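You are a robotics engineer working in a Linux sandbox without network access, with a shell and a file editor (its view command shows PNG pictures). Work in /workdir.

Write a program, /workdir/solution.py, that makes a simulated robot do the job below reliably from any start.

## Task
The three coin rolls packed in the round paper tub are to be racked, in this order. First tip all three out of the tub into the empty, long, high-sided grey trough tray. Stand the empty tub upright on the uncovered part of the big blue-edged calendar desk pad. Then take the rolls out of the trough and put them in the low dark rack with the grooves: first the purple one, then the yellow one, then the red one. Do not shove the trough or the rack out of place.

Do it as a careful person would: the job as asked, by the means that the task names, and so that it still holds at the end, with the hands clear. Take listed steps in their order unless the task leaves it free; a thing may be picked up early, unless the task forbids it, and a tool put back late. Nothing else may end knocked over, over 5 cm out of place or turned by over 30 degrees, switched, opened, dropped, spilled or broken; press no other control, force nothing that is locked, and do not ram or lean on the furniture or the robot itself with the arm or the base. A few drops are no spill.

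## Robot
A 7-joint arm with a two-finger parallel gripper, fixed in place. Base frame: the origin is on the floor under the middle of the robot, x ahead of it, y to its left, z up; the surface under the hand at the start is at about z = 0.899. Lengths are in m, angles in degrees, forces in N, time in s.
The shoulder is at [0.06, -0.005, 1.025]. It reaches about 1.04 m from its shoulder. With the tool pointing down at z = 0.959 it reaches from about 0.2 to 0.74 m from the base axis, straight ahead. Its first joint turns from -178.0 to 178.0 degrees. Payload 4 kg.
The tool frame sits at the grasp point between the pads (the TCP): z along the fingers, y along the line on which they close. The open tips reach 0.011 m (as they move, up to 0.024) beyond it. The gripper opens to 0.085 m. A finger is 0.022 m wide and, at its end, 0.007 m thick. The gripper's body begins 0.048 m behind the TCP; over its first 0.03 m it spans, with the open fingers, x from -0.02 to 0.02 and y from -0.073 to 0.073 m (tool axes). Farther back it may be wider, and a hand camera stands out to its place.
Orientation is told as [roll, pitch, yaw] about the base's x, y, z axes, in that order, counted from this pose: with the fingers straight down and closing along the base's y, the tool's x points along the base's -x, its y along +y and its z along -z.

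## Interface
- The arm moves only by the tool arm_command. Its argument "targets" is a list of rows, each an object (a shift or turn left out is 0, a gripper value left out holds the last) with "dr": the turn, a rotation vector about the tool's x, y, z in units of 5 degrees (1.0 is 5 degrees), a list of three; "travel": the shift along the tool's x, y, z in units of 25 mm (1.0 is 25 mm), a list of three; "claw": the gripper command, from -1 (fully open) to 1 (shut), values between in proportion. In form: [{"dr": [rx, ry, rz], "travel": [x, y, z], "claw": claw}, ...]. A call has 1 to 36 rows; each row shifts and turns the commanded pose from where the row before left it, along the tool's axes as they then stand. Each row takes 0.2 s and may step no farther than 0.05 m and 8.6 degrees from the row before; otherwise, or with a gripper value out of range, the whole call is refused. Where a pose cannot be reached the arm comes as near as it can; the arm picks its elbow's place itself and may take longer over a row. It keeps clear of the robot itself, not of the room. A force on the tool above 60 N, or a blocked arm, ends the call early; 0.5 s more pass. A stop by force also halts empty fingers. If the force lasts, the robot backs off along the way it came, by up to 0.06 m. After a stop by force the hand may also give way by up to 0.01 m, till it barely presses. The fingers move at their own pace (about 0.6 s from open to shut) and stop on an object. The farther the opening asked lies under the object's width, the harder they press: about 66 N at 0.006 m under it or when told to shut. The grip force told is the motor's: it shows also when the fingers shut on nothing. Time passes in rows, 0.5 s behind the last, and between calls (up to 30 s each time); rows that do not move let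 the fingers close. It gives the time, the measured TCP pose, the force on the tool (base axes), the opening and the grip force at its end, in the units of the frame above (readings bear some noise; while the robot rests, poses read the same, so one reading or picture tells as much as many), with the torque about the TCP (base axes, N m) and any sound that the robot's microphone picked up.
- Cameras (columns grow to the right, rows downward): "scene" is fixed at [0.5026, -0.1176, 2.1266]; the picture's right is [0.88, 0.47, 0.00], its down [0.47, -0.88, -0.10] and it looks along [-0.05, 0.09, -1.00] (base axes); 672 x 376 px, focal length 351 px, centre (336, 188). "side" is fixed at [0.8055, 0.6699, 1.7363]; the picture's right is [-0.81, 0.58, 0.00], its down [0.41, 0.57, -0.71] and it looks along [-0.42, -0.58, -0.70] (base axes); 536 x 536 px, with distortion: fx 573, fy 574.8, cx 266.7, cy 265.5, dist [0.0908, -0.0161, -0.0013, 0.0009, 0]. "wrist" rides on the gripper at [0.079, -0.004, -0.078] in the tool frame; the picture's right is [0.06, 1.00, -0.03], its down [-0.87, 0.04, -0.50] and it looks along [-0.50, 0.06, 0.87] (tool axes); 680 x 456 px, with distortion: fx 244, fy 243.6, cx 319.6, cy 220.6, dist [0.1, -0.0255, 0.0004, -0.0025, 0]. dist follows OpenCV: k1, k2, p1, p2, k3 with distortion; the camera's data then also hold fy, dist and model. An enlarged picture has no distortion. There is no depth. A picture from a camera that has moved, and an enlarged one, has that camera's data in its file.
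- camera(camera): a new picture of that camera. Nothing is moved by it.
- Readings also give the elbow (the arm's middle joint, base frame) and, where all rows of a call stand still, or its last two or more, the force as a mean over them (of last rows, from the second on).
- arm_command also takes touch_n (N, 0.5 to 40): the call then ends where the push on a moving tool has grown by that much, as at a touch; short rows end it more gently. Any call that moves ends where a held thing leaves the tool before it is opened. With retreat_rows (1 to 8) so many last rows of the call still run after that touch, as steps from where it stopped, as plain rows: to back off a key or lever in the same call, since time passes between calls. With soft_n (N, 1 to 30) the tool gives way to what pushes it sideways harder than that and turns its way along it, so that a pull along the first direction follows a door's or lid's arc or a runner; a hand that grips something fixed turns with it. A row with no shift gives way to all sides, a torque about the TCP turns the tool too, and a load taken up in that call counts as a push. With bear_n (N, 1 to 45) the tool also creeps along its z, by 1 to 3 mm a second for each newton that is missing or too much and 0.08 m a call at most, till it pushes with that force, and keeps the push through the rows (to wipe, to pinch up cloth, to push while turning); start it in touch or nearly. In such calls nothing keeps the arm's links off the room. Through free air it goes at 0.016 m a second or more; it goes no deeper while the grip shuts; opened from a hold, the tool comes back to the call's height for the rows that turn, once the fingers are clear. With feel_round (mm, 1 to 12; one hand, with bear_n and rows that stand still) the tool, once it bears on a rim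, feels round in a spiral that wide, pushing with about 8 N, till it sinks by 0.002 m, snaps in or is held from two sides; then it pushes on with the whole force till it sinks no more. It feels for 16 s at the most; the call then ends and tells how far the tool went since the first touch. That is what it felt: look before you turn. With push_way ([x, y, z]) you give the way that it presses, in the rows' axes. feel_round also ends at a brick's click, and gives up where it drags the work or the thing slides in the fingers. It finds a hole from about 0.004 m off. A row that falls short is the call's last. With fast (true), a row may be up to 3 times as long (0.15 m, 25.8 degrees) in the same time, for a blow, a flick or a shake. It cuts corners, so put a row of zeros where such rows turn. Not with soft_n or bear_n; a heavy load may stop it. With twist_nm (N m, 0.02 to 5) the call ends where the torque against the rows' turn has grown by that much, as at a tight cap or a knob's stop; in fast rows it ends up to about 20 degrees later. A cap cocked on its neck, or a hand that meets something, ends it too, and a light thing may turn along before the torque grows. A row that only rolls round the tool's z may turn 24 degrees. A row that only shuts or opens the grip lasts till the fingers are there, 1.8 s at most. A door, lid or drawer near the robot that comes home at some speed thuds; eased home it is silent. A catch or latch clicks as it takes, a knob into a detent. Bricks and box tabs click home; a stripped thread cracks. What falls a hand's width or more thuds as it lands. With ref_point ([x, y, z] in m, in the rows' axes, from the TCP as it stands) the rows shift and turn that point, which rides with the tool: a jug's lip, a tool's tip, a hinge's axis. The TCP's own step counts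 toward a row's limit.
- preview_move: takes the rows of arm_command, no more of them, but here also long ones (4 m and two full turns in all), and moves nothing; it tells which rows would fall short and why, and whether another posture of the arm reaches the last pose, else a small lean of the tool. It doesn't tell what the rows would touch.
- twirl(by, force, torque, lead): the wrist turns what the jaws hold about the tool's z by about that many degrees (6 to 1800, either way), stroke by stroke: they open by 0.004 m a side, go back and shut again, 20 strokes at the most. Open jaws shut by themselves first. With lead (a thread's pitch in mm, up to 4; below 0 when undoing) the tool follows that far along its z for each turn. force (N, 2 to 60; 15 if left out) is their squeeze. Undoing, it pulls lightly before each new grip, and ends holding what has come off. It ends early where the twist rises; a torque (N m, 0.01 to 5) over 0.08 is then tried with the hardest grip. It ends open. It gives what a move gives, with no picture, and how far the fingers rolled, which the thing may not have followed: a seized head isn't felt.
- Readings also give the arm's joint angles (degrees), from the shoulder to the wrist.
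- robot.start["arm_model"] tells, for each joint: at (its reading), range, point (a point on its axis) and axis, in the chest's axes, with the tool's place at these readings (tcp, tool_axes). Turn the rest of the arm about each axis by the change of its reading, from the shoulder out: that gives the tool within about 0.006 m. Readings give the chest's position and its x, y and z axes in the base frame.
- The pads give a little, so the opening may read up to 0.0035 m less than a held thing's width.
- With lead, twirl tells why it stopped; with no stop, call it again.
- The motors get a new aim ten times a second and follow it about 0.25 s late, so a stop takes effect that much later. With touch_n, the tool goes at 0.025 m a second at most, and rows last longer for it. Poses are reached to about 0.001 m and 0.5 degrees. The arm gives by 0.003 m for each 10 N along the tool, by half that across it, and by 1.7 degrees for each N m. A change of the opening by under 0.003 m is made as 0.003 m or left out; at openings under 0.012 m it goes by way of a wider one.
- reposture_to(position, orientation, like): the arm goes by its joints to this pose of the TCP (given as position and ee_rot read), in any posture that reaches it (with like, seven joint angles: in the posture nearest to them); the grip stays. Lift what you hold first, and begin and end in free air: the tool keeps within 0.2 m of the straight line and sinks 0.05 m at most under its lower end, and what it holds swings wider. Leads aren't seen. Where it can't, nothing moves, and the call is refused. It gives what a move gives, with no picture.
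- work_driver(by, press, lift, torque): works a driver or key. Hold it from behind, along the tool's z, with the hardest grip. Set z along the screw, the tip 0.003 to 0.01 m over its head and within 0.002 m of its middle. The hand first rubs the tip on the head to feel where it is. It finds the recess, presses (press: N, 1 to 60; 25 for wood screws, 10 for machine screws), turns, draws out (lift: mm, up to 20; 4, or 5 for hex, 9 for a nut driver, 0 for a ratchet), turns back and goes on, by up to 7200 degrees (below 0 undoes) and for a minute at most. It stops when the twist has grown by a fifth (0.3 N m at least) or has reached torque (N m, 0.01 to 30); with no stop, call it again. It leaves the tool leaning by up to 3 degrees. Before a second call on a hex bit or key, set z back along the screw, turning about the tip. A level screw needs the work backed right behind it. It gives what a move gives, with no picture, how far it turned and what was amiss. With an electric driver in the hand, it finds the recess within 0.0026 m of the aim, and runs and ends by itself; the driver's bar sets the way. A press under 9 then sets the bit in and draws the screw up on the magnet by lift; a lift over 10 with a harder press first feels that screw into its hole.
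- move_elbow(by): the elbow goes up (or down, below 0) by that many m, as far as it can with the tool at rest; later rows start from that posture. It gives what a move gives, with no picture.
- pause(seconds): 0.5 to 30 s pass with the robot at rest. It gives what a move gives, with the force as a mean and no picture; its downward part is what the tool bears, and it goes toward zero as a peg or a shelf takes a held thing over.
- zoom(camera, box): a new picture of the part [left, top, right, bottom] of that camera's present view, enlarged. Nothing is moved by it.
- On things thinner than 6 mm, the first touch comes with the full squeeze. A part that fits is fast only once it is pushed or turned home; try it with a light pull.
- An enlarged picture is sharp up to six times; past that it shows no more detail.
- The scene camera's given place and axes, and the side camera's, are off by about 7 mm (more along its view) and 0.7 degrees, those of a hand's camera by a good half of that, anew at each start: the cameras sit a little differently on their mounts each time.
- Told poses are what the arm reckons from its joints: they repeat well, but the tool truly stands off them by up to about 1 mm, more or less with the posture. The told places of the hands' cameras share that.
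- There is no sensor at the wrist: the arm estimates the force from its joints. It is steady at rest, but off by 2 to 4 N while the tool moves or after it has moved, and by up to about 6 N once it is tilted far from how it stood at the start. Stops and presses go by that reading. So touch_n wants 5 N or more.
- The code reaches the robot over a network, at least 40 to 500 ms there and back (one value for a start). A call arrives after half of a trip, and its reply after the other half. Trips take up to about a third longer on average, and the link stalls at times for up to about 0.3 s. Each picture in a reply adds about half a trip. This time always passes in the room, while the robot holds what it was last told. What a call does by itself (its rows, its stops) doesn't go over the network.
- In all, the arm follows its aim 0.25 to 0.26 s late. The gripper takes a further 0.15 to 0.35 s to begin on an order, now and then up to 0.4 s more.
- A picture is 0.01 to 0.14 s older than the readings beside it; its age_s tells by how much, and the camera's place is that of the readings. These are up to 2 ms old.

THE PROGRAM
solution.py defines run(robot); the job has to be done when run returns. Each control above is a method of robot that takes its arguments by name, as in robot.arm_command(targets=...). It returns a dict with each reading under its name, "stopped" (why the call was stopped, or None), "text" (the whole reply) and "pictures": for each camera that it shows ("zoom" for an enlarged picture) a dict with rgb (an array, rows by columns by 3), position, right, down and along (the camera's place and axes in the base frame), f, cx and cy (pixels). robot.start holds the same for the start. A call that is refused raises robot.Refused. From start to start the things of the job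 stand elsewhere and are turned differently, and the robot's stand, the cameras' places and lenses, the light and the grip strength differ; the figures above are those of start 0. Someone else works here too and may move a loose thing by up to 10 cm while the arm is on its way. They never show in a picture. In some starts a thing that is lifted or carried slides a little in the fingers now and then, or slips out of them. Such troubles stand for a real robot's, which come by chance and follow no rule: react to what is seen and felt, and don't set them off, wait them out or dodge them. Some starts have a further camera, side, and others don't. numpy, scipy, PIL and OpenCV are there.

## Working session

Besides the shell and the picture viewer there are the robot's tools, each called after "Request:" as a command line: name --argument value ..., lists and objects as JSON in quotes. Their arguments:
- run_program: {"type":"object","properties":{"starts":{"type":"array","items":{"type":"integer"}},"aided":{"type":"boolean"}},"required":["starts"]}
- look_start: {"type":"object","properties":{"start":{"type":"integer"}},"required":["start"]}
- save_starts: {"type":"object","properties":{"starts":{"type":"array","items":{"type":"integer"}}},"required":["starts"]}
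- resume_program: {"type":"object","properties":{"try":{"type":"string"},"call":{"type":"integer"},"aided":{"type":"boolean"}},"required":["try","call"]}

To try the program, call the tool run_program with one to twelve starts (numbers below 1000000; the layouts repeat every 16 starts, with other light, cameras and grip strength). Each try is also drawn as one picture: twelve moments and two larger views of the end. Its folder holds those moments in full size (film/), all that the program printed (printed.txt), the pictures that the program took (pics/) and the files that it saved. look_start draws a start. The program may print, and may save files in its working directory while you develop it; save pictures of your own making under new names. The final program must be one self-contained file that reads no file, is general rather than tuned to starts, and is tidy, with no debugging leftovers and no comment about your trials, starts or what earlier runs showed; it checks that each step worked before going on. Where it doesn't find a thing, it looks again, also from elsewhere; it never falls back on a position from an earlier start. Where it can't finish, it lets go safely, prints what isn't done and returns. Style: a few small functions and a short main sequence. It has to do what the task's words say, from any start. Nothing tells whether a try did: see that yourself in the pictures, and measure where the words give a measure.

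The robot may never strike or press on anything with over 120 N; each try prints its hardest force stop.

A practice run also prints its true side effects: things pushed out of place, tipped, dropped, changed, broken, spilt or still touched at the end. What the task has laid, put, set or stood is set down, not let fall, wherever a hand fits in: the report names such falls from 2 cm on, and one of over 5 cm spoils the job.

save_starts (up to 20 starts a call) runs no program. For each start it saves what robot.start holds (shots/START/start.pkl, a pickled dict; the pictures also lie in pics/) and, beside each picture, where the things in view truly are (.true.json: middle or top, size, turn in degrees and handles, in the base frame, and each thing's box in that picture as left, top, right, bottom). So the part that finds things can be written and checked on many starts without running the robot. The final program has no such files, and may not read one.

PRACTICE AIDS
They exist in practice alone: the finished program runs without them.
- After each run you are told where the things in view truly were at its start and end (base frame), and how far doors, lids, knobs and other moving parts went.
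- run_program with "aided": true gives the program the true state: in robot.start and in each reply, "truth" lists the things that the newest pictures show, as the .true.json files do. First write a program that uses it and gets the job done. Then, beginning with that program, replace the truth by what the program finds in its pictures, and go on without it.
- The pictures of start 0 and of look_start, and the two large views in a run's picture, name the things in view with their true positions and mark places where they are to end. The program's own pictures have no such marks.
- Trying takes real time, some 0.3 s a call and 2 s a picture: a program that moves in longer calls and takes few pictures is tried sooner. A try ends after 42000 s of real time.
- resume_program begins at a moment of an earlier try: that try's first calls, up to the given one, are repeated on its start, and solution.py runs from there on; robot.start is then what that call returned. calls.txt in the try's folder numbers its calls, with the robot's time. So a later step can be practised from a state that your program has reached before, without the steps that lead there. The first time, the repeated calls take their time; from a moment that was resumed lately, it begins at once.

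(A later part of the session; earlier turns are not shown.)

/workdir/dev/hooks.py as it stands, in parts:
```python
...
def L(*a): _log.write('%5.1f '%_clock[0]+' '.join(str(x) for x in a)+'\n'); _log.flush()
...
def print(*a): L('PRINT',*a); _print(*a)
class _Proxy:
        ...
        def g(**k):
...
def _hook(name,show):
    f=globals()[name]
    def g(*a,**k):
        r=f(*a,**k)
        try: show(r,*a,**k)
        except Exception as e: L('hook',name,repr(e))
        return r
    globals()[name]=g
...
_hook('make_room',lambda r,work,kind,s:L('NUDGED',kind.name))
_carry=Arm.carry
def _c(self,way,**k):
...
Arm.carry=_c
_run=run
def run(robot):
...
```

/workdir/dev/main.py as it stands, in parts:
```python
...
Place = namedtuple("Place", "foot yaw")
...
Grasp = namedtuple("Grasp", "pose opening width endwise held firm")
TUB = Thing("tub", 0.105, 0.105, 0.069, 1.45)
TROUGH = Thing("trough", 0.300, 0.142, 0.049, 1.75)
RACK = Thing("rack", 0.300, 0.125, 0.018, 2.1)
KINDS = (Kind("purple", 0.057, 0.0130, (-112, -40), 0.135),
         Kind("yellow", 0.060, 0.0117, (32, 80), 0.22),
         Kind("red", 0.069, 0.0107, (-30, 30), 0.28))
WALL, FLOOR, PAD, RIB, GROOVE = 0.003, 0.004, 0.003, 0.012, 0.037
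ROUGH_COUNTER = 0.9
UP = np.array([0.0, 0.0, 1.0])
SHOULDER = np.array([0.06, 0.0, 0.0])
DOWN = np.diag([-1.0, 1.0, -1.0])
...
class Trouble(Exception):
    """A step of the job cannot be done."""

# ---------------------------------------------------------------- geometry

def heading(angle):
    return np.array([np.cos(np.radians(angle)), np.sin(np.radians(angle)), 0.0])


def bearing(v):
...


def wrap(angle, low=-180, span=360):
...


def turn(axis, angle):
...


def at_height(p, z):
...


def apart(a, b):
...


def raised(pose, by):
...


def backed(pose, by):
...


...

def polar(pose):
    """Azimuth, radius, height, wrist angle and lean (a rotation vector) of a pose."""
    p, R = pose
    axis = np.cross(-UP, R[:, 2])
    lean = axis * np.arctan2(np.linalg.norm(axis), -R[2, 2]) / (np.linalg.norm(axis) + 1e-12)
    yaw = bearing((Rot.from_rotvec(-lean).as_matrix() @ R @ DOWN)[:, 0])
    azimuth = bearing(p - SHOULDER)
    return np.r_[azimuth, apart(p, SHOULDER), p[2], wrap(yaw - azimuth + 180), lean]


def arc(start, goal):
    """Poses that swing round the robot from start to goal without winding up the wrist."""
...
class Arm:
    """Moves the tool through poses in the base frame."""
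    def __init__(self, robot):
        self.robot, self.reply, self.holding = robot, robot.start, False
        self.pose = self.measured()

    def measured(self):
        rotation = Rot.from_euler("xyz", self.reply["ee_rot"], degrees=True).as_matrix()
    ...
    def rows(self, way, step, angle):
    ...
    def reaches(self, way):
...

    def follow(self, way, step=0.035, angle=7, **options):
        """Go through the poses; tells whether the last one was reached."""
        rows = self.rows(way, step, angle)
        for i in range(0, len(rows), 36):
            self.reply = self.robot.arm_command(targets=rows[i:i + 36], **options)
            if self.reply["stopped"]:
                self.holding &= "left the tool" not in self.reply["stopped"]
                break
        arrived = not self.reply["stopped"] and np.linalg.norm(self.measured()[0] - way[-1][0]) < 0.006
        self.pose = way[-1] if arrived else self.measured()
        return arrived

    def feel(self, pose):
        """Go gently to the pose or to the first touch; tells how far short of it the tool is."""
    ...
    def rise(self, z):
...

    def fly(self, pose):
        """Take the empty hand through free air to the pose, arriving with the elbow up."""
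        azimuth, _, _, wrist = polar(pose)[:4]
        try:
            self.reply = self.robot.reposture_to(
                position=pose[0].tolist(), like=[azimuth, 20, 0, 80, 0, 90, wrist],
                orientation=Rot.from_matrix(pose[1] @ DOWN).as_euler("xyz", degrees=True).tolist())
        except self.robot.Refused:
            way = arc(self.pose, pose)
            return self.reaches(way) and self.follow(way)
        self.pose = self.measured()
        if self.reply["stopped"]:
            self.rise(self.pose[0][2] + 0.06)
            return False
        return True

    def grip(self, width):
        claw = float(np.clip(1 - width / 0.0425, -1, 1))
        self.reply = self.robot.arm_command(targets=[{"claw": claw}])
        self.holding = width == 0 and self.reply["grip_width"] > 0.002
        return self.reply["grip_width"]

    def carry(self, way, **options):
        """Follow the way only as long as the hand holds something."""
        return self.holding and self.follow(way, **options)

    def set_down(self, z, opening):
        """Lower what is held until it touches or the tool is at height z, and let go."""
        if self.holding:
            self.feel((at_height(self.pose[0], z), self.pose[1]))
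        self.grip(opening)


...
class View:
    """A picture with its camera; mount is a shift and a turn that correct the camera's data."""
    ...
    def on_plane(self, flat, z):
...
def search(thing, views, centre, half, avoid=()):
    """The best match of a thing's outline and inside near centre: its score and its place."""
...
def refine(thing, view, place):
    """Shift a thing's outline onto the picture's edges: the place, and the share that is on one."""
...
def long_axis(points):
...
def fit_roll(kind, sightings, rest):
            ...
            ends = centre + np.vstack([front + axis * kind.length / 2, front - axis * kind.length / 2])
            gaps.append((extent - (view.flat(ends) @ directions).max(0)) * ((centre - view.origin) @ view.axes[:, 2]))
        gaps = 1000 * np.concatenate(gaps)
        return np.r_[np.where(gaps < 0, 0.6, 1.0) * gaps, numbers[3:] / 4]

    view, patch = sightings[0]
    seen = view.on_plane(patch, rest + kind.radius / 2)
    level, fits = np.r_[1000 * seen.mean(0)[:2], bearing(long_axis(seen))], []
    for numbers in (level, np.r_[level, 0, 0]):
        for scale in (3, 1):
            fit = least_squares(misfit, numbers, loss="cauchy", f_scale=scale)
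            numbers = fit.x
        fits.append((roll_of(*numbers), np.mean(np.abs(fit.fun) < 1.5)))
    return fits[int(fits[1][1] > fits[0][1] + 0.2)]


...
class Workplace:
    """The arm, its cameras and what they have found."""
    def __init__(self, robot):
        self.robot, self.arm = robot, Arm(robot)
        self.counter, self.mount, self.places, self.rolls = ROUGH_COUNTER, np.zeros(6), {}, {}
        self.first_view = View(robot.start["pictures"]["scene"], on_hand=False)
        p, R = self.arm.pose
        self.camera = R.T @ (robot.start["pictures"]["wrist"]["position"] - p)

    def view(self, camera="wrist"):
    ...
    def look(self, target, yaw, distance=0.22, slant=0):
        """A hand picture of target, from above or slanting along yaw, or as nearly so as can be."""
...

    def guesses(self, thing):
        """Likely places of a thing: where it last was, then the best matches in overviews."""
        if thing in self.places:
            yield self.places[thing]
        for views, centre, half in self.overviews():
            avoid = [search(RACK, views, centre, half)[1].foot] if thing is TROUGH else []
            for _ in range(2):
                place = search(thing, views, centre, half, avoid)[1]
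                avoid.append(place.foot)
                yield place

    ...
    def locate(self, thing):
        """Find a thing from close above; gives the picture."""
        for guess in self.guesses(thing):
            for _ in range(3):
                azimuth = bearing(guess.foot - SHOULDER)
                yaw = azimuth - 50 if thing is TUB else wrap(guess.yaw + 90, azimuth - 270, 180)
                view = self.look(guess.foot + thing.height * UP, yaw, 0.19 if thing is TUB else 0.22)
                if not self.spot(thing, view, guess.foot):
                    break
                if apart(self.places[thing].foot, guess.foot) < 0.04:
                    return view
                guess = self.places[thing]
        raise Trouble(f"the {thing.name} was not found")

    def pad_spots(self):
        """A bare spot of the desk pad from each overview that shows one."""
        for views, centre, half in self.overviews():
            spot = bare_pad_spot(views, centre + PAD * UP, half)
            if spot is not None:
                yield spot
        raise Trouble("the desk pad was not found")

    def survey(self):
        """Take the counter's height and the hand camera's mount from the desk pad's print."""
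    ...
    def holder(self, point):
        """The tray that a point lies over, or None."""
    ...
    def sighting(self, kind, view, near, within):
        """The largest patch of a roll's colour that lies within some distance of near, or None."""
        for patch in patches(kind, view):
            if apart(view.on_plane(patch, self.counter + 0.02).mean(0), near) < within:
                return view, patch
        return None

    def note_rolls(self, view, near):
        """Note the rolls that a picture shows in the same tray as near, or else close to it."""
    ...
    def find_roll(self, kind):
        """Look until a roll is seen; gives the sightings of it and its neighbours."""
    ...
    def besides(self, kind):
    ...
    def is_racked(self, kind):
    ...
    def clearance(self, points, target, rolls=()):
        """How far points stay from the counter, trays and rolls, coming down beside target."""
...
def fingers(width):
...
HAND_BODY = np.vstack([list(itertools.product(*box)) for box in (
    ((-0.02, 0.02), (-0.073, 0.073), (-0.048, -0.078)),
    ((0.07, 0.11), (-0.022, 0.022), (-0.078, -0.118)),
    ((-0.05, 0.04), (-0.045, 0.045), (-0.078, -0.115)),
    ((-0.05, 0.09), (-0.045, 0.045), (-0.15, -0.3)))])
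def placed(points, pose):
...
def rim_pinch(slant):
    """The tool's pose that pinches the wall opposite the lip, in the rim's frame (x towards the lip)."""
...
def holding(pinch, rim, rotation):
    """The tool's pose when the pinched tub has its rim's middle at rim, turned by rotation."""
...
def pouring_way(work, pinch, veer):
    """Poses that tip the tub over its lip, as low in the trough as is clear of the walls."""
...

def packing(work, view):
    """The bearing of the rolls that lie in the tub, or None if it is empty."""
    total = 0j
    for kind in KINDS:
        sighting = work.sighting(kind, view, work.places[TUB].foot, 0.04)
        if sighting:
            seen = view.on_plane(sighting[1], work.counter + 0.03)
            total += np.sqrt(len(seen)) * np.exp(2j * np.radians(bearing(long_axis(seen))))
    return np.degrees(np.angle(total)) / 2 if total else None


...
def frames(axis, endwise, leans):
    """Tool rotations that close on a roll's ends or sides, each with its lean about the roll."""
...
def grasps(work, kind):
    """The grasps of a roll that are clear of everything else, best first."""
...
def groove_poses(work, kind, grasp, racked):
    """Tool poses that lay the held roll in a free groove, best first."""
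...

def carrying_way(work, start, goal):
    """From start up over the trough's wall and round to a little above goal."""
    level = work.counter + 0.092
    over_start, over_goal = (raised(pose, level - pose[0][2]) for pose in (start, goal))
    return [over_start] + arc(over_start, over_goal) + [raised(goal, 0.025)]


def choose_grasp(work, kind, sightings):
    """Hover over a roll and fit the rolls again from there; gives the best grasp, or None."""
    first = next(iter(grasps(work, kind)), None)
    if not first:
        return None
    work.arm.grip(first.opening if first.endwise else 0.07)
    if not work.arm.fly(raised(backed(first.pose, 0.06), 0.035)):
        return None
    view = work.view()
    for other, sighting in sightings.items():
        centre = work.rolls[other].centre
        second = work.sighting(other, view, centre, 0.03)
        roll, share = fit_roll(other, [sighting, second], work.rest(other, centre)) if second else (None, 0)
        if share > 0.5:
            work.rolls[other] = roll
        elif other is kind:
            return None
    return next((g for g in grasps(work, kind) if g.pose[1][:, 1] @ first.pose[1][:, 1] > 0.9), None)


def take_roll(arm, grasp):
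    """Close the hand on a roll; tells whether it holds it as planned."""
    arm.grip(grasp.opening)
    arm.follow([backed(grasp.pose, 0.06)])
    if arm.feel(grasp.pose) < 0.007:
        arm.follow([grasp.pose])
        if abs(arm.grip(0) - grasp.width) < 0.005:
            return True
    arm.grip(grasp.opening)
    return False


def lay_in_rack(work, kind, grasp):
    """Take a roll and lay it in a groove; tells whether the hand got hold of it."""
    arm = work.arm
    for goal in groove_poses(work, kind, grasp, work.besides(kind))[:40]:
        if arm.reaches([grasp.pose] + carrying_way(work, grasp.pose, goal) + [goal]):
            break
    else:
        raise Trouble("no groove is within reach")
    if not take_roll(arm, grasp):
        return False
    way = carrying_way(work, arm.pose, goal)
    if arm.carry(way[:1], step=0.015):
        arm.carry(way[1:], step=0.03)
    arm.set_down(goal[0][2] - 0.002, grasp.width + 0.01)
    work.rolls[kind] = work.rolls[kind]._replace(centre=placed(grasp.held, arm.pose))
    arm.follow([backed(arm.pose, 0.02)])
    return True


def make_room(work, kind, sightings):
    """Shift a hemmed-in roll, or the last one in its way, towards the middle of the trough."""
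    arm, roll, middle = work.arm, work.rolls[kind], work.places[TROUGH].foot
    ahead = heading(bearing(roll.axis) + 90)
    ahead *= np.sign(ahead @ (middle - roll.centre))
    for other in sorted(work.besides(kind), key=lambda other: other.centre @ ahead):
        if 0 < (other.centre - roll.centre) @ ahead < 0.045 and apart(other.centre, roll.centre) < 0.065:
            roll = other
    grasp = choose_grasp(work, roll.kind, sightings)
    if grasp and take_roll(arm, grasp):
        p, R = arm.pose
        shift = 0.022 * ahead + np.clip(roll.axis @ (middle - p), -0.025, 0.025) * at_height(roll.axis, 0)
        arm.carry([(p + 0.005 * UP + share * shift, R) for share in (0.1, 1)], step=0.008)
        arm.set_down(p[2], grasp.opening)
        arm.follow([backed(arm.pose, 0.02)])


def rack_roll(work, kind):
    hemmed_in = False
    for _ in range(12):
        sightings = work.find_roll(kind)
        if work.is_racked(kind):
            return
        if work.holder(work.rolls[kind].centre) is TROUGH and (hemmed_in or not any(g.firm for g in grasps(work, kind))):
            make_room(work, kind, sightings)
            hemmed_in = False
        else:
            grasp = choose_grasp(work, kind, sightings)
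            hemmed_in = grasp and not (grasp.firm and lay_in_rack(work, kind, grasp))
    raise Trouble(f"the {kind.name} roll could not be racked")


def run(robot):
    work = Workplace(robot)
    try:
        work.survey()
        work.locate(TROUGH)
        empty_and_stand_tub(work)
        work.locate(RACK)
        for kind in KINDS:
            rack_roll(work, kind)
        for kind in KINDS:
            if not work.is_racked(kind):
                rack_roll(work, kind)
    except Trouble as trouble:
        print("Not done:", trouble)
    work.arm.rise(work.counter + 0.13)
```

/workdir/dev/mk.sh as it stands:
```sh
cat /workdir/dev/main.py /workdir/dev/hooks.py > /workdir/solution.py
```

Request:
resume_program --try "030_start45" --call 100 --aided true

```text
start 45: the program ran to its end; ended at 305 s after 45 calls; force stops 0; side effects: none; picture: runs/031_start45/film.png
truly, at the start (base frame, m): paper tub middle [0.447, 0.193, 0.931], turned -99.0 degrees; narrow tray middle [0.439, -0.038, 0.921], turned 1.0 degrees; desk pad top [0.442, 0.385, 0.899], turned -87.0 degrees; two euro coin roll middle [0.464, 0.191, 0.913], turned 81.0 degrees; coin roll tray middle [0.444, -0.43, 0.905], turned 80.0 degrees; one euro coin roll middle [0.43, 0.196, 0.912], turned 77.0 degrees; five cent coin roll middle [0.445, 0.194, 0.928], turned -100.0 degrees; player card middle [0.581, -0.009, 0.944], turned -87.0 degrees; ok key middle [0.591, 0.108, 0.93], slid to -0.0 (shut 0.0, open 0.002); player card middle [0.617, -0.007, 0.944], turned -87.0 degrees; pay out key middle [0.588, 0.16, 0.93], slid to -0.0 (shut 0.0, open 0.002); plus ten key middle [0.629, 0.11, 0.93], slid to -0.0 (shut 0.0, open 0.002); plus five key middle [0.626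, 0.162, 0.93], slid to -0.0 (shut 0.0, open 0.002); player card middle [0.653, -0.005, 0.944], turned -87.0 degrees; zero key middle [0.576, -0.116, 0.916], slid to -0.0 (shut 0.0, open 0.002); one key middle [0.601, -0.114, 0.916], slid to -0.0 (shut 0.0, open 0.002)
truly, at the end (base frame, m): paper tub middle [0.43, 0.399, 0.934], turned -106.0 degrees; narrow tray middle [0.439, -0.05, 0.921], turned 1.0 degrees; desk pad top [0.442, 0.385, 0.899], turned -87.0 degrees; two euro coin roll middle [0.448, -0.412, 0.914], turned -10.0 degrees; coin roll tray middle [0.444, -0.43, 0.905], turned 80.0 degrees; one euro coin roll middle [0.434, -0.484, 0.912], turned -10.0 degrees; five cent coin roll middle [0.441, -0.448, 0.911], turned 170.0 degrees; ten euro banknote middle [0.616, -0.264, 0.901], its own corners [[0.556, -0.303, 0.901], [0.683, -0.292, 0.901], [0.677, -0.226, 0.901], [0.55, -0.236, 0.901]], 100% lying open; plus key middle [0.581, -0.199, 0.916], slid to -0.0 (shut 0.0, open 0.002); receipt pad middle [0.663, -0.516, 0.899], turned -103.0 degrees; minus key middle [0.607, -0.198, 0.916], slid to -0.0 (shut 0.0, open 0.002); equals key middle [0.579, -0.171, 0.916], slid to -0.0 (shut 0.0, open 0.002); three key middle [0.605, -0.17, 0.916], slid to -0.0 (shut 0.0, open 0.002); times key middle [0.632, -0.196, 0.916], slid to -0.0 (shut 0.0, open 0.002); bell button middle [0.621, -0.681, 0.956], slid to -0.0 (shut 0.0, open 0.005); comma key middle [0.577, -0.144, 0.916], slid to -0.0 (shut 0.0, open 0.002)
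truly, parts that move: ok key slides from 0 (shut) to 2 (open) mm: -0 at the start, -0 to -0 on the way, -0 at the end; pay out key slides from 0 (shut) to 2 (open) mm: -0 at the start, -0 to -0 on the way, -0 at the end; plus ten key slides from 0 (shut) to 2 (open) mm: -0 at the start, -0 to -0 on the way, -0 at the end; plus five key slides from 0 (shut) to 2 (open) mm: -0 at the start, -0 to -0 on the way, -0 at the end; zero key slides from 0 (shut) to 2 (open) mm: -0 at the start, -0 to -0 on the way, -0 at the end; one key slides from 0 (shut) to 2 (open) mm: -0 at the start, -0 to -0 on the way, -0 at the end; comma key slides from 0 (shut) to 2 (open) mm: -0 at the start, -0 to -0 on the way, -0 at the end; equals key slides from 0 (shut) to 2 (open) mm: -0 at the start, -0 to -0 on the way, -0 at the end
```

```bash
cd /workdir && grep -E "grasps|NUDGED|moved|CRASH|arm_co 1 .* g [1-9]|STOP" runs/031*/log.txt | sed -E "s/ q \[[^]]*\]//; s/array//; s/'//g; s/ +/ /g; s/\(p,.*\(r,/(r,/" | uniq | cut -c1-170 | head -30
```

```text
242.2 E grasps red 14 (TIP, open 3, held, ([ 0. , 0. , 25.3]), lean 44, wrist 25) in trough [(r, [-136, -33, 15], 93), (p, [-364, -4, 17], 79), (y, [-436, 11, 16], 79)]
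249.3 E grasps red 14 (TIP, open 3, held, ([ 0. , 0. , 25.3]), lean 44, wrist 25) in trough [(r, [-136, -33, 15], 92), (p, [-364, -4, 17], 79), (y, [-436, 11, 16], 79)]
257.9 #21 arm_co 1 [0.4734, -0.1669, 0.9296] w 0.0204 g 26 F [2.1, 0.2, 3.1] 
260.6 #23 arm_co 1 [0.4474, -0.1469, 0.93] w 0.0204 g 26 F [0.5, -0.2, 2.1] 
263.9 NUDGED red
269.5 E grasps red 362 (end, open 14, held, ([ 0. , 0. , 13.8]), lean 0, wrist -64) in trough [(r, [-116, -7, 15], 93), (p, [-362, -4, 17], 79), (y, [-435, 11, 16], 79)]
277.6 E grasps red 394 (end, open 14, held, ([ 0. , 0. , 13.8]), lean 0, wrist -65) in trough [(r, [-114, -7, 15], 92), (p, [-362, -4, 17], 79), (y, [-435, 11, 16], 79)]
286.6 #37 arm_co 1 [0.4477, -0.165, 0.9246] w 0.0689 g 26 F [-1.4, -1.8, 0.2] 
```

```bash
cd /workdir && cp dev/main.py dev/main_v4.py && python - <<'E'
s=open('dev/main.py').read()
def rep(a,b,n=1):
    global s
    assert s.count(a)==n,(a,s.count(a)); s=s.replace(a,b)
def cut(a,b,new):
    global s
    i=s.index(a); j=s.index(b,i) if b else len(s); s=s[:i]+new+s[j:]
rep('''def polar(pose):''','''def same_place(a, b):
    return apart(a.foot, b.foot) < 0.009 and abs(wrap(a.yaw - b.yaw, -90, 180)) < 2.3


def polar(pose):''')
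# arm
rep('''        self.pose = self.measured()

    def measured(self):''','''        self.pose = self.taken_at = self.measured()

    def went_through(self, reply):
        self.reply = reply
        self.holding &= reply["grip_width"] > 0.002 and "left the tool" not in (reply["stopped"] or "")
        return not reply["stopped"]

    def measured(self):''')
rep('''            self.reply = self.robot.arm_command(targets=rows[i:i + 36], **options)
            if self.reply["stopped"]:
                self.holding &= "left the tool" not in self.reply["stopped"]
                break
''','''            if not self.went_through(self.robot.arm_command(targets=rows[i:i + 36], **options)):
                break
''')
cut('''    def fly(self, pose):''','''    def carry(self''','''    def fly(self, pose):
        """Go through free air to the pose, arriving with the elbow up; tells whether that worked."""
        azimuth, _, _, wrist = polar(pose)[:4]
        try:
            arrived = self.went_through(self.robot.reposture_to(
                position=pose[0].tolist(), like=[azimuth, 20, 0, 80, 0, 90, wrist],
                orientation=Rot.from_matrix(pose[1] @ DOWN).as_euler("xyz", degrees=True).tolist()))
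        except self.robot.Refused:
            way = arc(self.pose, pose)
            return self.reaches(way) and self.follow(way)
        self.pose = self.measured()
        if not arrived:
            self.rise(self.pose[0][2] + 0.06)
        return arrived

    def open(self, width):
        self.holding = False
        self.went_through(self.robot.arm_command(targets=[{"claw": max(float(1 - width / 0.0425), -1)}]))

    def close(self):
        """Shut the fingers; gives the width of what they hold."""
        self.holding, self.taken_at = True, self.pose
        self.went_through(self.robot.arm_command(targets=[{"claw": 1}]))
        return self.reply["grip_width"]

''')
cut('''    def set_down(self''','''

# ------''','''    def set_down(self, pose, play=0.011):
        """Lower what is held until it touches, at the pose or a little below, and let go."""
        if self.carry([raised(pose, 0.03)]) or self.holding:
            self.feel(raised(pose, -0.004))
        self.open(self.reply["grip_width"] + play)

    def put_back(self):
        self.carry(arc(self.pose, raised(self.taken_at, 0.08)), step=0.025)
        self.set_down(self.taken_at)
''')
# roll fit
rep('''    for numbers in (level, np.r_[level, 0, 0]):
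''','''    foot = view.on_plane(patch, rest + kind.length / 2).mean(0)
    standing = np.r_[1000 * foot[:2], level[2], 1000 * (kind.length / 2 - kind.radius), 90]
    for numbers in (level, np.r_[level, 0, 0], standing):
''')
rep('''    return fits[int(fits[1][1] > fits[0][1] + 0.2)]
''','''    return max(fits, key=lambda fit: fit[1] + 0.2 * (fit is fits[0]))
''')
# workplace
rep('''                place = search(thing, views, centre, half, avoid)[1]
''','''                place = self.best_match(thing, views, centre, half, avoid)
''')
rep('''[search(RACK, views, centre, half)[1].foot]''','''[self.best_match(RACK, views, centre, half).foot]''')
rep('''    def guesses(self, thing):''','''    def best_match(self, thing, views, *area):
        """The likeliest place in the views or in the first picture, where the arm hid other parts."""
        return max((search(thing, v, *area) for v in (views, [self.first_view])), key=lambda match: match[0])[1]

    def guesses(self, thing):''')
rep('''    def pad_spots(self):''','''    def still_there(self, thing):
        """Whether a hand picture from here shows the thing where it was found."""
        place, share = refine(thing, self.view(), self.places[thing])
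        return share > (0.5 if thing is TUB else 0.15) and same_place(place, self.places[thing])

    def pad_spots(self):''')
rep('''            if apart(view.on_plane(patch, self.counter + 0.02).mean(0), near) < within:''','''            if apart(view.on_plane(patch, near[2]).mean(0), near) < within:''')
# tub
cut('def packing(','''

# ------''','''def packing(work, view, foot):
    """The bearing of the rolls that lie in the tub, or None if it is empty."""
    inside, total = foot + 0.025 * UP, 0j
    for kind in KINDS:
        sighting = work.sighting(kind, view, inside, 0.04)
        if sighting:
            seen = view.on_plane(sighting[1], inside[2])
            total += np.sqrt(len(seen)) * np.exp(2j * np.radians(bearing(long_axis(seen))))
    return np.degrees(np.angle(total)) / 2 if total else None


def tub_plans(work, packed):
    """Ways to handle the tub, best first: the pinch, the pose that takes it, and the pour."""
    foot = work.places[TUB].foot
    azimuth = bearing(foot - SHOULDER)
    facing = azimuth - 40 if packed is None else wrap(packed + 90, azimuth - 130, 180)
    for skew, slant, veer in itertools.product((0, 180, -25, 25, -60, 60), (33, 41, 24), (0, -10)):
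        pinch = rim_pinch(slant)
        pose = holding(pinch, foot + TUB.height * UP, turn(UP, facing + skew))
        if work.clearance(placed(np.vstack([fingers(0.019), HAND_BODY]), pose), foot) > 0.003:
            pour = [raised(pose, 0.08)] * 2 if packed is None else pouring_way(work, pinch, veer)
            yield pinch, pose, pour
            yield pinch, pose, pour[:-1]


def take_tub(work, packed):
    """Pinch the tub's wall in a way that lets it be tipped, and lift it; gives the pour, or None."""
    arm, foot = work.arm, work.places[TUB].foot
    arm.open(0.019)
    for work.pinch, pose, pour in tub_plans(work, packed):
        hover, lifted = (foot + TUB.height * UP - pose[1] @ [0.03, 0.02, 0.125], pose[1]), raised(pose, 0.08)
        if arm.fly(hover) and arm.reaches([pose, lifted] + arc(lifted, pour[0]) + pour[1:]):
            break
    else:
        raise Trouble("the tub cannot be handled where it stands")
    if work.still_there(TUB):
        arm.follow([(pose[0] + 0.05 * UP + 0.12 * at_height(pose[0] - foot, 0), pose[1])])
        if arm.feel(pose) < 0.01:
            arm.close()
        if arm.carry([lifted], step=0.015):
            return pour
        arm.open(0.018)
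    return None


def held_tub(work):
    """The place of the upright tub in the hand."""
    offset, rotation = work.pinch
    return Place(placed(-offset @ rotation, work.arm.pose) - TUB.height * UP, 0)


def tip_out(work, pour):
    """Tip the held tub, slowly where the rolls leave it, and right it; tells whether it is empty."""
    arm = work.arm
    if arm.carry(pour[1:6], angle=5):
        arm.carry(pour[6:], step=0.008, angle=1.5)
    return (arm.carry([raised(arm.pose, 0.04), raised(pour[3], 0.04), pour[0]])
            and packing(work, work.view(), held_tub(work).foot) is None)


def empty_tub(work):
    """Tip the rolls into the trough. If that is not possible at once, put the tub back and start anew."""
    arm, doubted = work.arm, None
    for _ in range(6):
        work.locate(TROUGH)
        packed = packing(work, work.locate(TUB), work.places[TUB].foot)
        if packed is None:
            return
        pour = take_tub(work, packed)
        if not pour:
            continue
        if arm.carry(arc(arm.pose, pour[0]), step=0.025, angle=6):
            if not (work.still_there(TROUGH) or doubted and same_place(doubted, work.places[TROUGH])):
                doubted = work.places[TROUGH]
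            elif tip_out(work, pour):
                return
        arm.put_back()
        work.places[TUB] = held_tub(work)
    raise Trouble("the tub could not be emptied")


def stand_tub(work):
    arm = work.arm
    for _ in range(5):
        spot = next(work.pad_spots())
        if arm.holding or take_tub(work, None):
            stand = holding(work.pinch, spot + TUB.height * UP, turn(UP, bearing(spot - SHOULDER) - 80))
            arm.carry(arc(arm.pose, raised(stand, 0.06)))
            arm.set_down(stand)
            work.places[TUB] = held_tub(work)
        if packing(work, work.locate(TUB), work.places[TUB].foot) is not None:
            empty_tub(work)
        elif apart(work.places[TUB].foot, spot) < 0.03:
            return
    raise Trouble("the tub could not be stood on the pad")
''')
rep('''                view = self.look(guess.foot + thing.height * UP, yaw,''','''                view = self.look(at_height(guess.foot, self.counter + thing.height), yaw,''')
rep('''        self.first_view = View(''','''        self.pinch = None
        self.first_view = View(''')
# rolls
cut('def carrying_way','def choose_grasp','''def carry_over_groove(work, kind, grasp):
    """Bring the held roll over the best groove within reach; gives the pose that lays it in."""
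    arm = work.arm
    for goal in groove_poses(work, kind, grasp, work.besides(kind))[:40]:
        way = arc(arm.pose, (at_height(goal[0], work.counter + CARRYING_HEIGHT), goal[1]))
        if arm.reaches(way + [goal]):
            arm.carry(way, step=0.03)
            return goal
    raise Trouble("no groove is within reach")


''')
rep('ROUGH_COUNTER = 0.9\n','ROUGH_COUNTER, CARRYING_HEIGHT = 0.9, 0.092\n')
rep('work.arm.grip(first.opening if','work.arm.open(first.opening if')
cut('def take_roll','def make_room','''def take_roll(arm, grasp):
    """Close the hand on a roll; tells whether it holds it as planned."""
    arm.open(grasp.opening)
    arm.follow([backed(grasp.pose, 0.06)])
    if arm.feel(grasp.pose) < 0.007:
        arm.follow([grasp.pose])
        if abs(arm.close() - grasp.width) < 0.005:
            return True
    arm.open(grasp.opening)
    arm.follow([backed(arm.pose, 0.02)])
    return False


def lay_in_rack(work, kind, grasp):
    arm = work.arm
    if arm.carry([(at_height(arm.pose[0], work.counter + CARRYING_HEIGHT), arm.pose[1])], step=0.015):
        goal = carry_over_groove(work, kind, grasp)
        if arm.holding and not work.still_there(RACK):
            work.note_rolls(work.locate(RACK), work.places[RACK].foot)
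            goal = carry_over_groove(work, kind, grasp)
        arm.set_down(goal)
    else:
        arm.set_down(arm.taken_at)
    work.rolls[kind] = work.rolls[kind]._replace(centre=placed(grasp.held, arm.pose))
    arm.follow([backed(arm.pose, 0.02)])


def lay_flat(work, roll):
    """Take a roll that stands on end by its top, and tilt it until it lies down towards the trough's middle."""
    arm, ahead = work.arm, heading(bearing(work.places[TROUGH].foot - roll.centre))
    edge = roll.centre + roll.kind.radius * ahead - (roll.kind.length / 2 - 0.002) * UP
    top = roll.centre + (roll.kind.length / 2 + 0.011) * UP
    R = min((R for R, _ in frames(ahead, False, ())), key=lambda R: abs(polar((top, R))[3]))
    tilts = [turn(np.cross(UP, ahead), angle) for angle in (15, 30, 45)]
    width = 2 * roll.kind.radius
    if arm.fly((top + 0.07 * UP, R)) and take_roll(arm, Grasp((top, R), width + 0.02, width, False, None, False)):
        arm.carry([(edge + tilt @ (top + 0.002 * UP - edge), tilt @ R) for tilt in tilts], angle=4)
        arm.open(width + 0.01)


''')
rep('''        arm.set_down(p[2], grasp.opening)
''','''        arm.feel((p + shift, R))
        arm.open(grasp.opening)
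''')
cut('def rack_roll',None,'''def rack_roll(work, kind):
    """Look and act until the roll is seen lying in a groove."""
    hemmed_in = False
    for _ in range(12):
        sightings, roll = work.find_roll(kind), work.rolls[kind]
        if abs(roll.axis[2]) > 0.9:
            lay_flat(work, roll)
        elif work.is_racked(kind):
            return
        elif work.holder(roll.centre) is TROUGH and (hemmed_in or not any(g.firm for g in grasps(work, kind))):
            make_room(work, kind, sightings)
            hemmed_in = False
        else:
            grasp = choose_grasp(work, kind, sightings)
            hemmed_in = grasp and not take_roll(work.arm, grasp)
            if work.arm.holding:
                lay_in_rack(work, kind, grasp)
    raise Trouble(f"the {kind.name} roll could not be racked")


def run(robot):
    work = Workplace(robot)
    try:
        work.survey()
        empty_tub(work)
        stand_tub(work)
        work.locate(RACK)
        for kind in KINDS:
            rack_roll(work, kind)
        for kind in KINDS:
            if not work.is_racked(kind):
                rack_roll(work, kind)
    except (Trouble, robot.Refused) as trouble:
        print("Not done:", trouble)
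        if work.arm.holding:
            work.arm.put_back()
    work.arm.rise(work.counter + 0.13)
''')
open('dev/main.py','w').write(s)
h=open('dev/hooks.py').read()
i=h.index('_carry=Arm.carry'); j=h.index('_run=run')
h=h[:i]+'''_still=Workplace.still_there
def _st(self,thing):
    r=_still(self,thing)
    if not r: L('NUDGED? not still there:',thing.name)
    return r
Workplace.still_there=_st
_hook('lay_flat',lambda r,work,roll:L('NUDGED flat',roll.kind.name))
_hook('packing',lambda r,*a:L('E packing',r))
'''+h[j:]
open('dev/hooks.py','w').write(h)
E
grep -n "\.grip(" dev/main.py; sh dev/mk.sh; python -m pyflakes dev/main.py 2>&1 | head; python -c "import sys; sys.path.insert(0,'dev'); import main"
```

```text
python3.13: No module named pyflakes
```

Request:
run_program --starts '[50,51,52,53,54,59]' --aided true

```text
start 50: the program ran to its end; ended at 252 s after 120 calls; force stops 0; side effects: none; picture: runs/032_start50/film.png
truly, at the start (base frame, m): paper tub middle [0.537, 0.134, 0.925], turned -85.0 degrees; narrow tray middle [0.483, -0.114, 0.914], turned 5.0 degrees; desk pad top [0.545, 0.324, 0.893], turned -89.0 degrees; two euro coin roll middle [0.551, 0.135, 0.907], turned 95.0 degrees; coin roll tray middle [0.496, -0.624, 0.899], turned 108.0 degrees; one euro coin roll middle [0.524, 0.132, 0.906], turned 95.0 degrees; five cent coin roll middle [0.535, 0.133, 0.925], turned -85.0 degrees
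truly, at the end (base frame, m): paper tub middle [0.543, 0.33, 0.928], turned -134.0 degrees; narrow tray middle [0.482, -0.114, 0.914], turned 5.0 degrees; desk pad top [0.545, 0.324, 0.893], turned -89.0 degrees; two euro coin roll middle [0.475, -0.572, 0.907], turned 18.0 degrees; coin roll tray middle [0.496, -0.624, 0.899], turned 108.0 degrees; one euro coin roll middle [0.467, -0.542, 0.906], turned 18.0 degrees; five cent coin roll middle [0.491, -0.607, 0.905], turned -162.0 degrees; receipt pad middle [0.667, -0.597, 0.893], turned -71.0 degrees; bell button middle [0.67, -0.75, 0.95], slid to -0.0 (shut 0.0, open 0.005); desk bell middle [0.67, -0.75, 0.915], turned -89.0 degrees; ink pad middle [0.799, -0.759, 0.898], turned -89.0 degrees; rubber stamp middle [0.814, -0.644, 0.929], turned -81.0 degrees; ten euro banknote middle [0.686, -0.334, 0.895], its own corners [[0.624, -0.37, 0.894], [0.75, -0.365, 0.894], [0.748, -0.298, 0.894], [0.621, -0.303, 0.894]], 100% lying open; plus key middle [0.653, -0.267, 0.909], slid to -0.0 (shut 0.0, open 0.002)
truly, parts that move: pay out key slides from 0 (shut) to 2 (open) mm: -0 at the start, -0 to -0 on the way, -0 at the end; plus five key slides from 0 (shut) to 2 (open) mm: -0 at the start, -0 to -0 on the way, -0 at the end; ok key slides from 0 (shut) to 2 (open) mm: -0 at the start, -0 to -0 on the way, -0 at the end; plus ten key slides from 0 (shut) to 2 (open) mm: -0 at the start, -0 to -0 on the way, -0 at the end; zero key slides from 0 (shut) to 2 (open) mm: -0 at the start, -0 to -0 on the way, -0 at the end; comma key slides from 0 (shut) to 2 (open) mm: -0 at the start, -0 to -0 on the way, -0 at the end; equals key slides from 0 (shut) to 2 (open) mm: -0 at the start, -0 to -0 on the way,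 -0 at the end; one key slides from 0 (shut) to 2 (open) mm: -0 at the start, -0 to -0 on the way, -0 at the end

start 51: the program ran to its end; ended at 294 s after 134 calls; force stops 0; side effects: none; picture: runs/032_start51/film.png
truly, at the start (base frame, m): paper tub middle [0.535, 0.14, 0.938], turned -99.0 degrees; narrow tray middle [0.482, -0.081, 0.927], turned -6.0 degrees; desk pad top [0.56, 0.327, 0.906], turned -95.0 degrees; two euro coin roll middle [0.553, 0.137, 0.92], turned 86.0 degrees; coin roll tray middle [0.416, -0.57, 0.912], turned 71.0 degrees; one euro coin roll middle [0.522, 0.142, 0.919], turned 81.0 degrees; five cent coin roll middle [0.535, 0.14, 0.937], turned -95.0 degrees; player card middle [0.626, -0.076, 0.951], turned -95.0 degrees; player card middle [0.662, -0.079, 0.951], turned -95.0 degrees; zero key middle [0.615, -0.188, 0.922], slid to -0.0 (shut 0.0, open 0.002); comma key middle [0.612, -0.216, 0.922], slid to -0.0 (shut 0.0, open 0.002); ok key middle [0.664, 0.03, 0.936], slid to -0.0 (shut 0.0, open 0.002); one key middle [0.641, -0.19, 0.922], slid to -0.0 (shut 0.0, open 0.002); equals key middle [0.61, -0.244, 0.922], slid to -0.0 (shut 0.0, open 0.002); player card middle [0.697, -0.083, 0.951], turned -95.0 degrees; two key middle [0.638, -0.218, 0.922], slid to -0.0 (shut 0.0, open 0.002)
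truly, at the end (base frame, m): paper tub middle [0.565, 0.342, 0.941], turned -139.0 degrees; narrow tray middle [0.482, -0.081, 0.927], turned -6.0 degrees; desk pad top [0.56, 0.327, 0.906], turned -95.0 degrees; two euro coin roll middle [0.422, -0.551, 0.92], turned -19.0 degrees; coin roll tray middle [0.416, -0.57, 0.912], turned 71.0 degrees; one euro coin roll middle [0.434, -0.517, 0.919], turned -19.0 degrees; five cent coin roll middle [0.446, -0.478, 0.918], turned 161.0 degrees; receipt pad middle [0.622, -0.633, 0.906], turned -83.0 degrees; desk bell middle [0.574, -0.754, 0.928], turned -95.0 degrees; ten euro banknote middle [0.633, -0.341, 0.908], its own corners [[0.567, -0.371, 0.907], [0.694, -0.379, 0.907], [0.698, -0.312, 0.907], [0.572, -0.304, 0.907]], 100% lying open; plus key middle [0.607, -0.272, 0.922], slid to -0.0 (shut 0.0, open 0.002); rubber stamp middle [0.728, -0.663, 0.942], turned -87.0 degrees; minus key middle [0.633, -0.274, 0.922], slid to -0.0 (shut 0.0, open 0.002); equals key middle [0.61, -0.244, 0.922], slid to -0.0 (shut 0.0, open 0.002); ink pad middle [0.702, -0.776, 0.911], turned -95.0 degrees; times key middle [0.659, -0.276, 0.922], slid to -0.0 (shut 0.0, open 0.002)
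truly, parts that move: zero key slides from 0 (shut) to 2 (open) mm: -0 at the start, -0 to -0 on the way, -0 at the end; comma key slides from 0 (shut) to 2 (open) mm: -0 at the start, -0 to -0 on the way, -0 at the end; ok key slides from 0 (shut) to 2 (open) mm: -0 at the start, -0 to -0 on the way, -0 at the end; one key slides from 0 (shut) to 2 (open) mm: -0 at the start, -0 to -0 on the way, -0 at the end; equals key slides from 0 (shut) to 2 (open) mm: -0 at the start, -0 to -0 on the way, -0 at the end; two key slides from 0 (shut) to 2 (open) mm: -0 at the start, -0 to -0 on the way, -0 at the end; pay out key slides from 0 (shut) to 2 (open) mm: -0 at the start, -0 to -0 on the way, -0 at the end; plus five key slides from 0 (shut) to 2 (open) mm: -0 at the start, -0 to -0 on the way, -0 at the end

start 52: the program ran to its end; ended at 222 s after 111 calls; force stops 0; side effects: none; picture: runs/032_start52/film.png
truly, at the start (base frame, m): paper tub middle [0.503, 0.128, 0.943], turned -79.0 degrees; narrow tray middle [0.47, -0.11, 0.932], turned -2.0 degrees; desk pad top [0.502, 0.314, 0.911], turned -90.0 degrees; two euro coin roll middle [0.517, 0.13, 0.925], turned 101.0 degrees; coin roll tray middle [0.421, -0.557, 0.917], turned -78.0 degrees; one euro coin roll middle [0.49, 0.125, 0.924], turned 101.0 degrees; five cent coin roll middle [0.502, 0.127, 0.943], turned 100.0 degrees; player card middle [0.608, -0.077, 0.956], turned -91.0 degrees; ok key middle [0.633, 0.028, 0.941], slid to -0.0 (shut 0.0, open 0.002); player card middle [0.644, -0.078, 0.956], turned -91.0 degrees; pay out key middle [0.633, 0.08, 0.941], slid to -0.0 (shut 0.0, open 0.002); plus ten key middle [0.671, 0.028, 0.941], slid to -0.0 (shut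 0.0, open 0.002); player card middle [0.68, -0.079, 0.956], turned -91.0 degrees; plus five key middle [0.671, 0.08, 0.941], slid to -0.0 (shut 0.0, open 0.002); zero key middle [0.604, -0.194, 0.927], slid to -0.0 (shut 0.0, open 0.002); comma key middle [0.604, -0.222, 0.927], slid to -0.0 (shut 0.0, open 0.002)
truly, at the end (base frame, m): paper tub middle [0.54, 0.341, 0.946], turned -121.0 degrees; narrow tray middle [0.47, -0.11, 0.932], turned -2.0 degrees; desk pad top [0.502, 0.314, 0.911], turned -90.0 degrees; two euro coin roll middle [0.411, -0.502, 0.925], turned 12.0 degrees; coin roll tray middle [0.421, -0.557, 0.917], turned -78.0 degrees; one euro coin roll middle [0.419, -0.538, 0.924], turned 12.0 degrees; five cent coin roll middle [0.427, -0.581, 0.923], turned 12.0 degrees; receipt pad middle [0.627, -0.545, 0.911], turned -64.0 degrees; bell button middle [0.615, -0.761, 0.968], slid to -0.0 (shut 0.0, open 0.005); desk bell middle [0.615, -0.761, 0.933], turned -90.0 degrees; ten euro banknote middle [0.636, -0.345, 0.913], its own corners [[0.573, -0.38, 0.912], [0.7, -0.377, 0.912], [0.698, -0.31, 0.912], [0.571, -0.313, 0.912]], 100% lying open; plus key middle [0.604, -0.278, 0.927], slid to -0.0 (shut 0.0, open 0.002); minus key middle [0.63, -0.278, 0.927], slid to -0.0 (shut 0.0, open 0.002); rubber stamp middle [0.76, -0.656, 0.947], turned -82.0 degrees; equals key middle [0.604, -0.25, 0.927], slid to -0.0 (shut 0.0, open 0.002); ink pad middle [0.745, -0.771, 0.916], turned -90.0 degrees
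truly, parts that move: ok key slides from 0 (shut) to 2 (open) mm: -0 at the start, -0 to -0 on the way, -0 at the end; pay out key slides from 0 (shut) to 2 (open) mm: -0 at the start, -0 to -0 on the way, -0 at the end; plus ten key slides from 0 (shut) to 2 (open) mm: -0 at the start, -0 to -0 on the way, -0 at the end; plus five key slides from 0 (shut) to 2 (open) mm: -0 at the start, -0 to -0 on the way, -0 at the end; zero key slides from 0 (shut) to 2 (open) mm: -0 at the start, -0 to -0 on the way, -0 at the end; comma key slides from 0 (shut) to 2 (open) mm: -0 at the start, -0 to -0 on the way, -0 at the end; one key slides from 0 (shut) to 2 (open) mm: -0 at the start, -0 to -0 on the way, -0 at the end; equals key slides from 0 (shut) to 2 (open) mm: -0 at the start, -0 to -0 on the way, -0 at the end

start 53: the program ran to its end; ended at 235 s after 124 calls; force stops 0; side effects: none; picture: runs/032_start53/film.png
truly, at the start (base frame, m): paper tub middle [0.499, 0.175, 0.93], turned -83.0 degrees; narrow tray middle [0.398, -0.088, 0.92], turned -177.0 degrees; desk pad top [0.501, 0.358, 0.898], turned -93.0 degrees; two euro coin roll middle [0.513, 0.173, 0.912], turned 95.0 degrees; coin roll tray middle [0.405, -0.419, 0.904], turned -102.0 degrees; one euro coin roll middle [0.486, 0.173, 0.911], turned 97.0 degrees; five cent coin roll middle [0.494, 0.177, 0.932], turned 90.0 degrees; pay out key middle [0.62, 0.117, 0.929], slid to -0.0 (shut 0.0, open 0.002); ok key middle [0.617, 0.065, 0.929], slid to -0.0 (shut 0.0, open 0.002); player card middle [0.594, -0.049, 0.943], turned -93.0 degrees; plus five key middle [0.658, 0.115, 0.929], slid to -0.0 (shut 0.0, open 0.002); plus ten key middle [0.655, 0.063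, 0.929], slid to -0.0 (shut 0.0, open 0.002); player card middle [0.63, -0.051, 0.943], turned -93.0 degrees
truly, at the end (base frame, m): paper tub middle [0.511, 0.366, 0.933], turned -122.0 degrees; narrow tray middle [0.398, -0.09, 0.92], turned -177.0 degrees; desk pad top [0.501, 0.358, 0.898], turned -93.0 degrees; two euro coin roll middle [0.407, -0.403, 0.912], turned -12.0 degrees; coin roll tray middle [0.405, -0.416, 0.904], turned -102.0 degrees; one euro coin roll middle [0.402, -0.434, 0.912], turned -12.0 degrees; five cent coin roll middle [0.416, -0.366, 0.911], turned -12.0 degrees; plus key middle [0.557, -0.229, 0.915], slid to -0.0 (shut 0.0, open 0.002); ten euro banknote middle [0.6, -0.307, 0.9], its own corners [[0.535, -0.339, 0.9], [0.662, -0.342, 0.9], [0.664, -0.275, 0.9], [0.537, -0.272, 0.9]], 100% lying open; minus key middle [0.583, -0.232, 0.915], slid to -0.0 (shut 0.0, open 0.002); equals key middle [0.56, -0.201, 0.915], slid to -0.0 (shut 0.0, open 0.002); three key middle [0.586, -0.204, 0.915], slid to -0.0 (shut 0.0, open 0.002); times key middle [0.609, -0.235, 0.915], slid to -0.0 (shut 0.0, open 0.002); comma key middle [0.563, -0.173, 0.915], slid to -0.0 (shut 0.0, open 0.002); receipt pad middle [0.593, -0.6, 0.898], turned -139.0 degrees; six key middle [0.612, -0.207, 0.915], slid to -0.0 (shut 0.0, open 0.002)
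truly, parts that move: pay out key slides from 0 (shut) to 2 (open) mm: -0 at the start, -0 to -0 on the way, -0 at the end; ok key slides from 0 (shut) to 2 (open) mm: -0 at the start, -0 to -0 on the way, -0 at the end; plus five key slides from 0 (shut) to 2 (open) mm: -0 at the start, -0 to -0 on the way, -0 at the end; plus ten key slides from 0 (shut) to 2 (open) mm: -0 at the start, -0 to -0 on the way, -0 at the end; zero key slides from 0 (shut) to 2 (open) mm: -0 at the start, -0 to -0 on the way, -0 at the end; comma key slides from 0 (shut) to 2 (open) mm: -0 at the start, -0 to -0 on the way, -0 at the end; equals key slides from 0 (shut) to 2 (open) mm: -0 at the start, -0 to -0 on the way, -0 at the end; plus key slides from 0 (shut) to 2 (open) mm: -0 at the start, -0 to -0 on the way, -0 at the end

start 54: the program ran to its end; ended at 230 s after 106 calls; force stops 0; side effects: none; picture: runs/032_start54/film.png
truly, at the start (base frame, m): paper tub middle [0.524, 0.119, 0.935], turned -86.0 degrees; narrow tray middle [0.345, -0.193, 0.925], turned -16.0 degrees; desk pad top [0.54, 0.303, 0.903], turned -97.0 degrees; two euro coin roll middle [0.538, 0.12, 0.917], turned 94.0 degrees; coin roll tray middle [0.382, -0.561, 0.909], turned 98.0 degrees; one euro coin roll middle [0.51, 0.118, 0.916], turned 94.0 degrees; five cent coin roll middle [0.522, 0.119, 0.935], turned -86.0 degrees; pay out key middle [0.643, 0.055, 0.934], slid to -0.0 (shut 0.0, open 0.002); ok key middle [0.636, 0.003, 0.934], slid to -0.0 (shut 0.0, open 0.002); plus five key middle [0.68, 0.05, 0.934], slid to -0.0 (shut 0.0, open 0.002); plus ten key middle [0.674, -0.002, 0.934], slid to -0.0 (shut 0.0, open 0.002); player card middle [0.605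, -0.11, 0.948], turned -97.0 degrees; card terminal middle [0.707, 0.021, 0.928], turned -97.0 degrees; player card middle [0.641, -0.115, 0.948], turned -97.0 degrees
truly, at the end (base frame, m): paper tub middle [0.558, 0.346, 0.938], turned -134.0 degrees; narrow tray middle [0.345, -0.193, 0.925], turned -16.0 degrees; desk pad top [0.54, 0.303, 0.903], turned -97.0 degrees; two euro coin roll middle [0.378, -0.541, 0.918], turned 8.0 degrees; coin roll tray middle [0.381, -0.561, 0.909], turned 98.0 degrees; one euro coin roll middle [0.374, -0.509, 0.916], turned -172.0 degrees; five cent coin roll middle [0.37, -0.471, 0.916], turned -172.0 degrees; receipt pad middle [0.575, -0.588, 0.903], turned -141.0 degrees; desk bell middle [0.524, -0.778, 0.926], turned -97.0 degrees; ten euro banknote middle [0.594, -0.368, 0.905], its own corners [[0.528, -0.395, 0.905], [0.654, -0.407, 0.905], [0.661, -0.34, 0.905], [0.534, -0.328, 0.905]], 100% lying open; plus key middle [0.553, -0.294, 0.92], slid to -0.0 (shut 0.0, open 0.002); minus key middle [0.579, -0.296, 0.92], slid to -0.0 (shut 0.0, open 0.002); rubber stamp middle [0.681, -0.692, 0.939], turned -89.0 degrees; equals key middle [0.556, -0.266, 0.92], slid to -0.0 (shut 0.0, open 0.002); times key middle [0.605, -0.299, 0.92], slid to -0.0 (shut 0.0, open 0.002); three key middle [0.582, -0.268, 0.92], slid to -0.0 (shut 0.0, open 0.002)
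truly, parts that move: pay out key slides from 0 (shut) to 2 (open) mm: -0 at the start, -0 to -0 on the way, -0 at the end; ok key slides from 0 (shut) to 2 (open) mm: -0 at the start, -0 to -0 on the way, -0 at the end; plus five key slides from 0 (shut) to 2 (open) mm: -0 at the start, -0 to -0 on the way, -0 at the end; plus ten key slides from 0 (shut) to 2 (open) mm: -0 at the start, -0 to -0 on the way, -0 at the end; zero key slides from 0 (shut) to 2 (open) mm: -0 at the start, -0 to -0 on the way, -0 at the end; comma key slides from 0 (shut) to 2 (open) mm: -0 at the start, -0 to -0 on the way, -0 at the end; equals key slides from 0 (shut) to 2 (open) mm: -0 at the start, -0 to -0 on the way, -0 at the end; plus key slides from 0 (shut) to 2 (open) mm: -0 at the start, -0 to -0 on the way, -0 at the end

start 59: the program ran to its end; ended at 230 s after 114 calls; force stops 0; side effects: none; picture: runs/032_start59/film.png
truly, at the start (base frame, m): paper tub middle [0.509, 0.095, 0.942], turned -101.0 degrees; narrow tray middle [0.469, -0.127, 0.932], turned -10.0 degrees; desk pad top [0.526, 0.286, 0.911], turned -95.0 degrees; two euro coin roll middle [0.523, 0.093, 0.925], turned 79.0 degrees; coin roll tray middle [0.368, -0.459, 0.917], turned -51.0 degrees; one euro coin roll middle [0.496, 0.098, 0.923], turned 79.0 degrees; five cent coin roll middle [0.508, 0.096, 0.943], turned -101.0 degrees
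truly, at the end (base frame, m): paper tub middle [0.549, 0.296, 0.946], turned -137.0 degrees; narrow tray middle [0.468, -0.127, 0.932], turned -10.0 degrees; desk pad top [0.526, 0.286, 0.911], turned -95.0 degrees; two euro coin roll middle [0.357, -0.443, 0.925], turned 39.0 degrees; coin roll tray middle [0.368, -0.459, 0.917], turned -51.0 degrees; one euro coin roll middle [0.382, -0.474, 0.924], turned 39.0 degrees; five cent coin roll middle [0.33, -0.412, 0.923], turned -142.0 degrees; ten euro banknote middle [0.607, -0.382, 0.913], its own corners [[0.542, -0.412, 0.912], [0.668, -0.419, 0.912], [0.672, -0.352, 0.912], [0.545, -0.345, 0.912]], 100% lying open; plus key middle [0.584, -0.304, 0.927], slid to -0.0 (shut 0.0, open 0.002); equals key middle [0.586, -0.276, 0.927], slid to -0.0 (shut 0.0, open 0.002); minus key middle [0.61, -0.306, 0.927], slid to -0.0 (shut 0.0, open 0.002); three key middle [0.612, -0.278, 0.927], slid to -0.0 (shut 0.0, open 0.002); comma key middle [0.588, -0.248, 0.927], slid to -0.0 (shut 0.0, open 0.002); times key middle [0.636, -0.307, 0.927], slid to -0.0 (shut 0.0, open 0.002); receipt pad middle [0.591, -0.609, 0.911], turned -51.0 degrees; two key middle [0.614, -0.25, 0.927], slid to -0.0 (shut 0.0, open 0.002)
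truly, parts that move: pay out key slides from 0 (shut) to 2 (open) mm: -0 at the start, -0 to -0 on the way, -0 at the end; plus five key slides from 0 (shut) to 2 (open) mm: -0 at the start, -0 to -0 on the way, -0 at the end; ok key slides from 0 (shut) to 2 (open) mm: -0 at the start, -0 to -0 on the way, -0 at the end; plus ten key slides from 0 (shut) to 2 (open) mm: -0 at the start, -0 to -0 on the way, -0 at the end; zero key slides from 0 (shut) to 2 (open) mm: -0 at the start, -0 to -0 on the way, -0 at the end; comma key slides from 0 (shut) to 2 (open) mm: -0 at the start, -0 to -0 on the way, -0 at the end; one key slides from 0 (shut) to 2 (open) mm: -0 at the start, -0 to -0 on the way, -0 at the end; equals key slides from 0 (shut) to 2 (open) mm: -0 at the start, -0 to -0 on the way, -0 at the end
```

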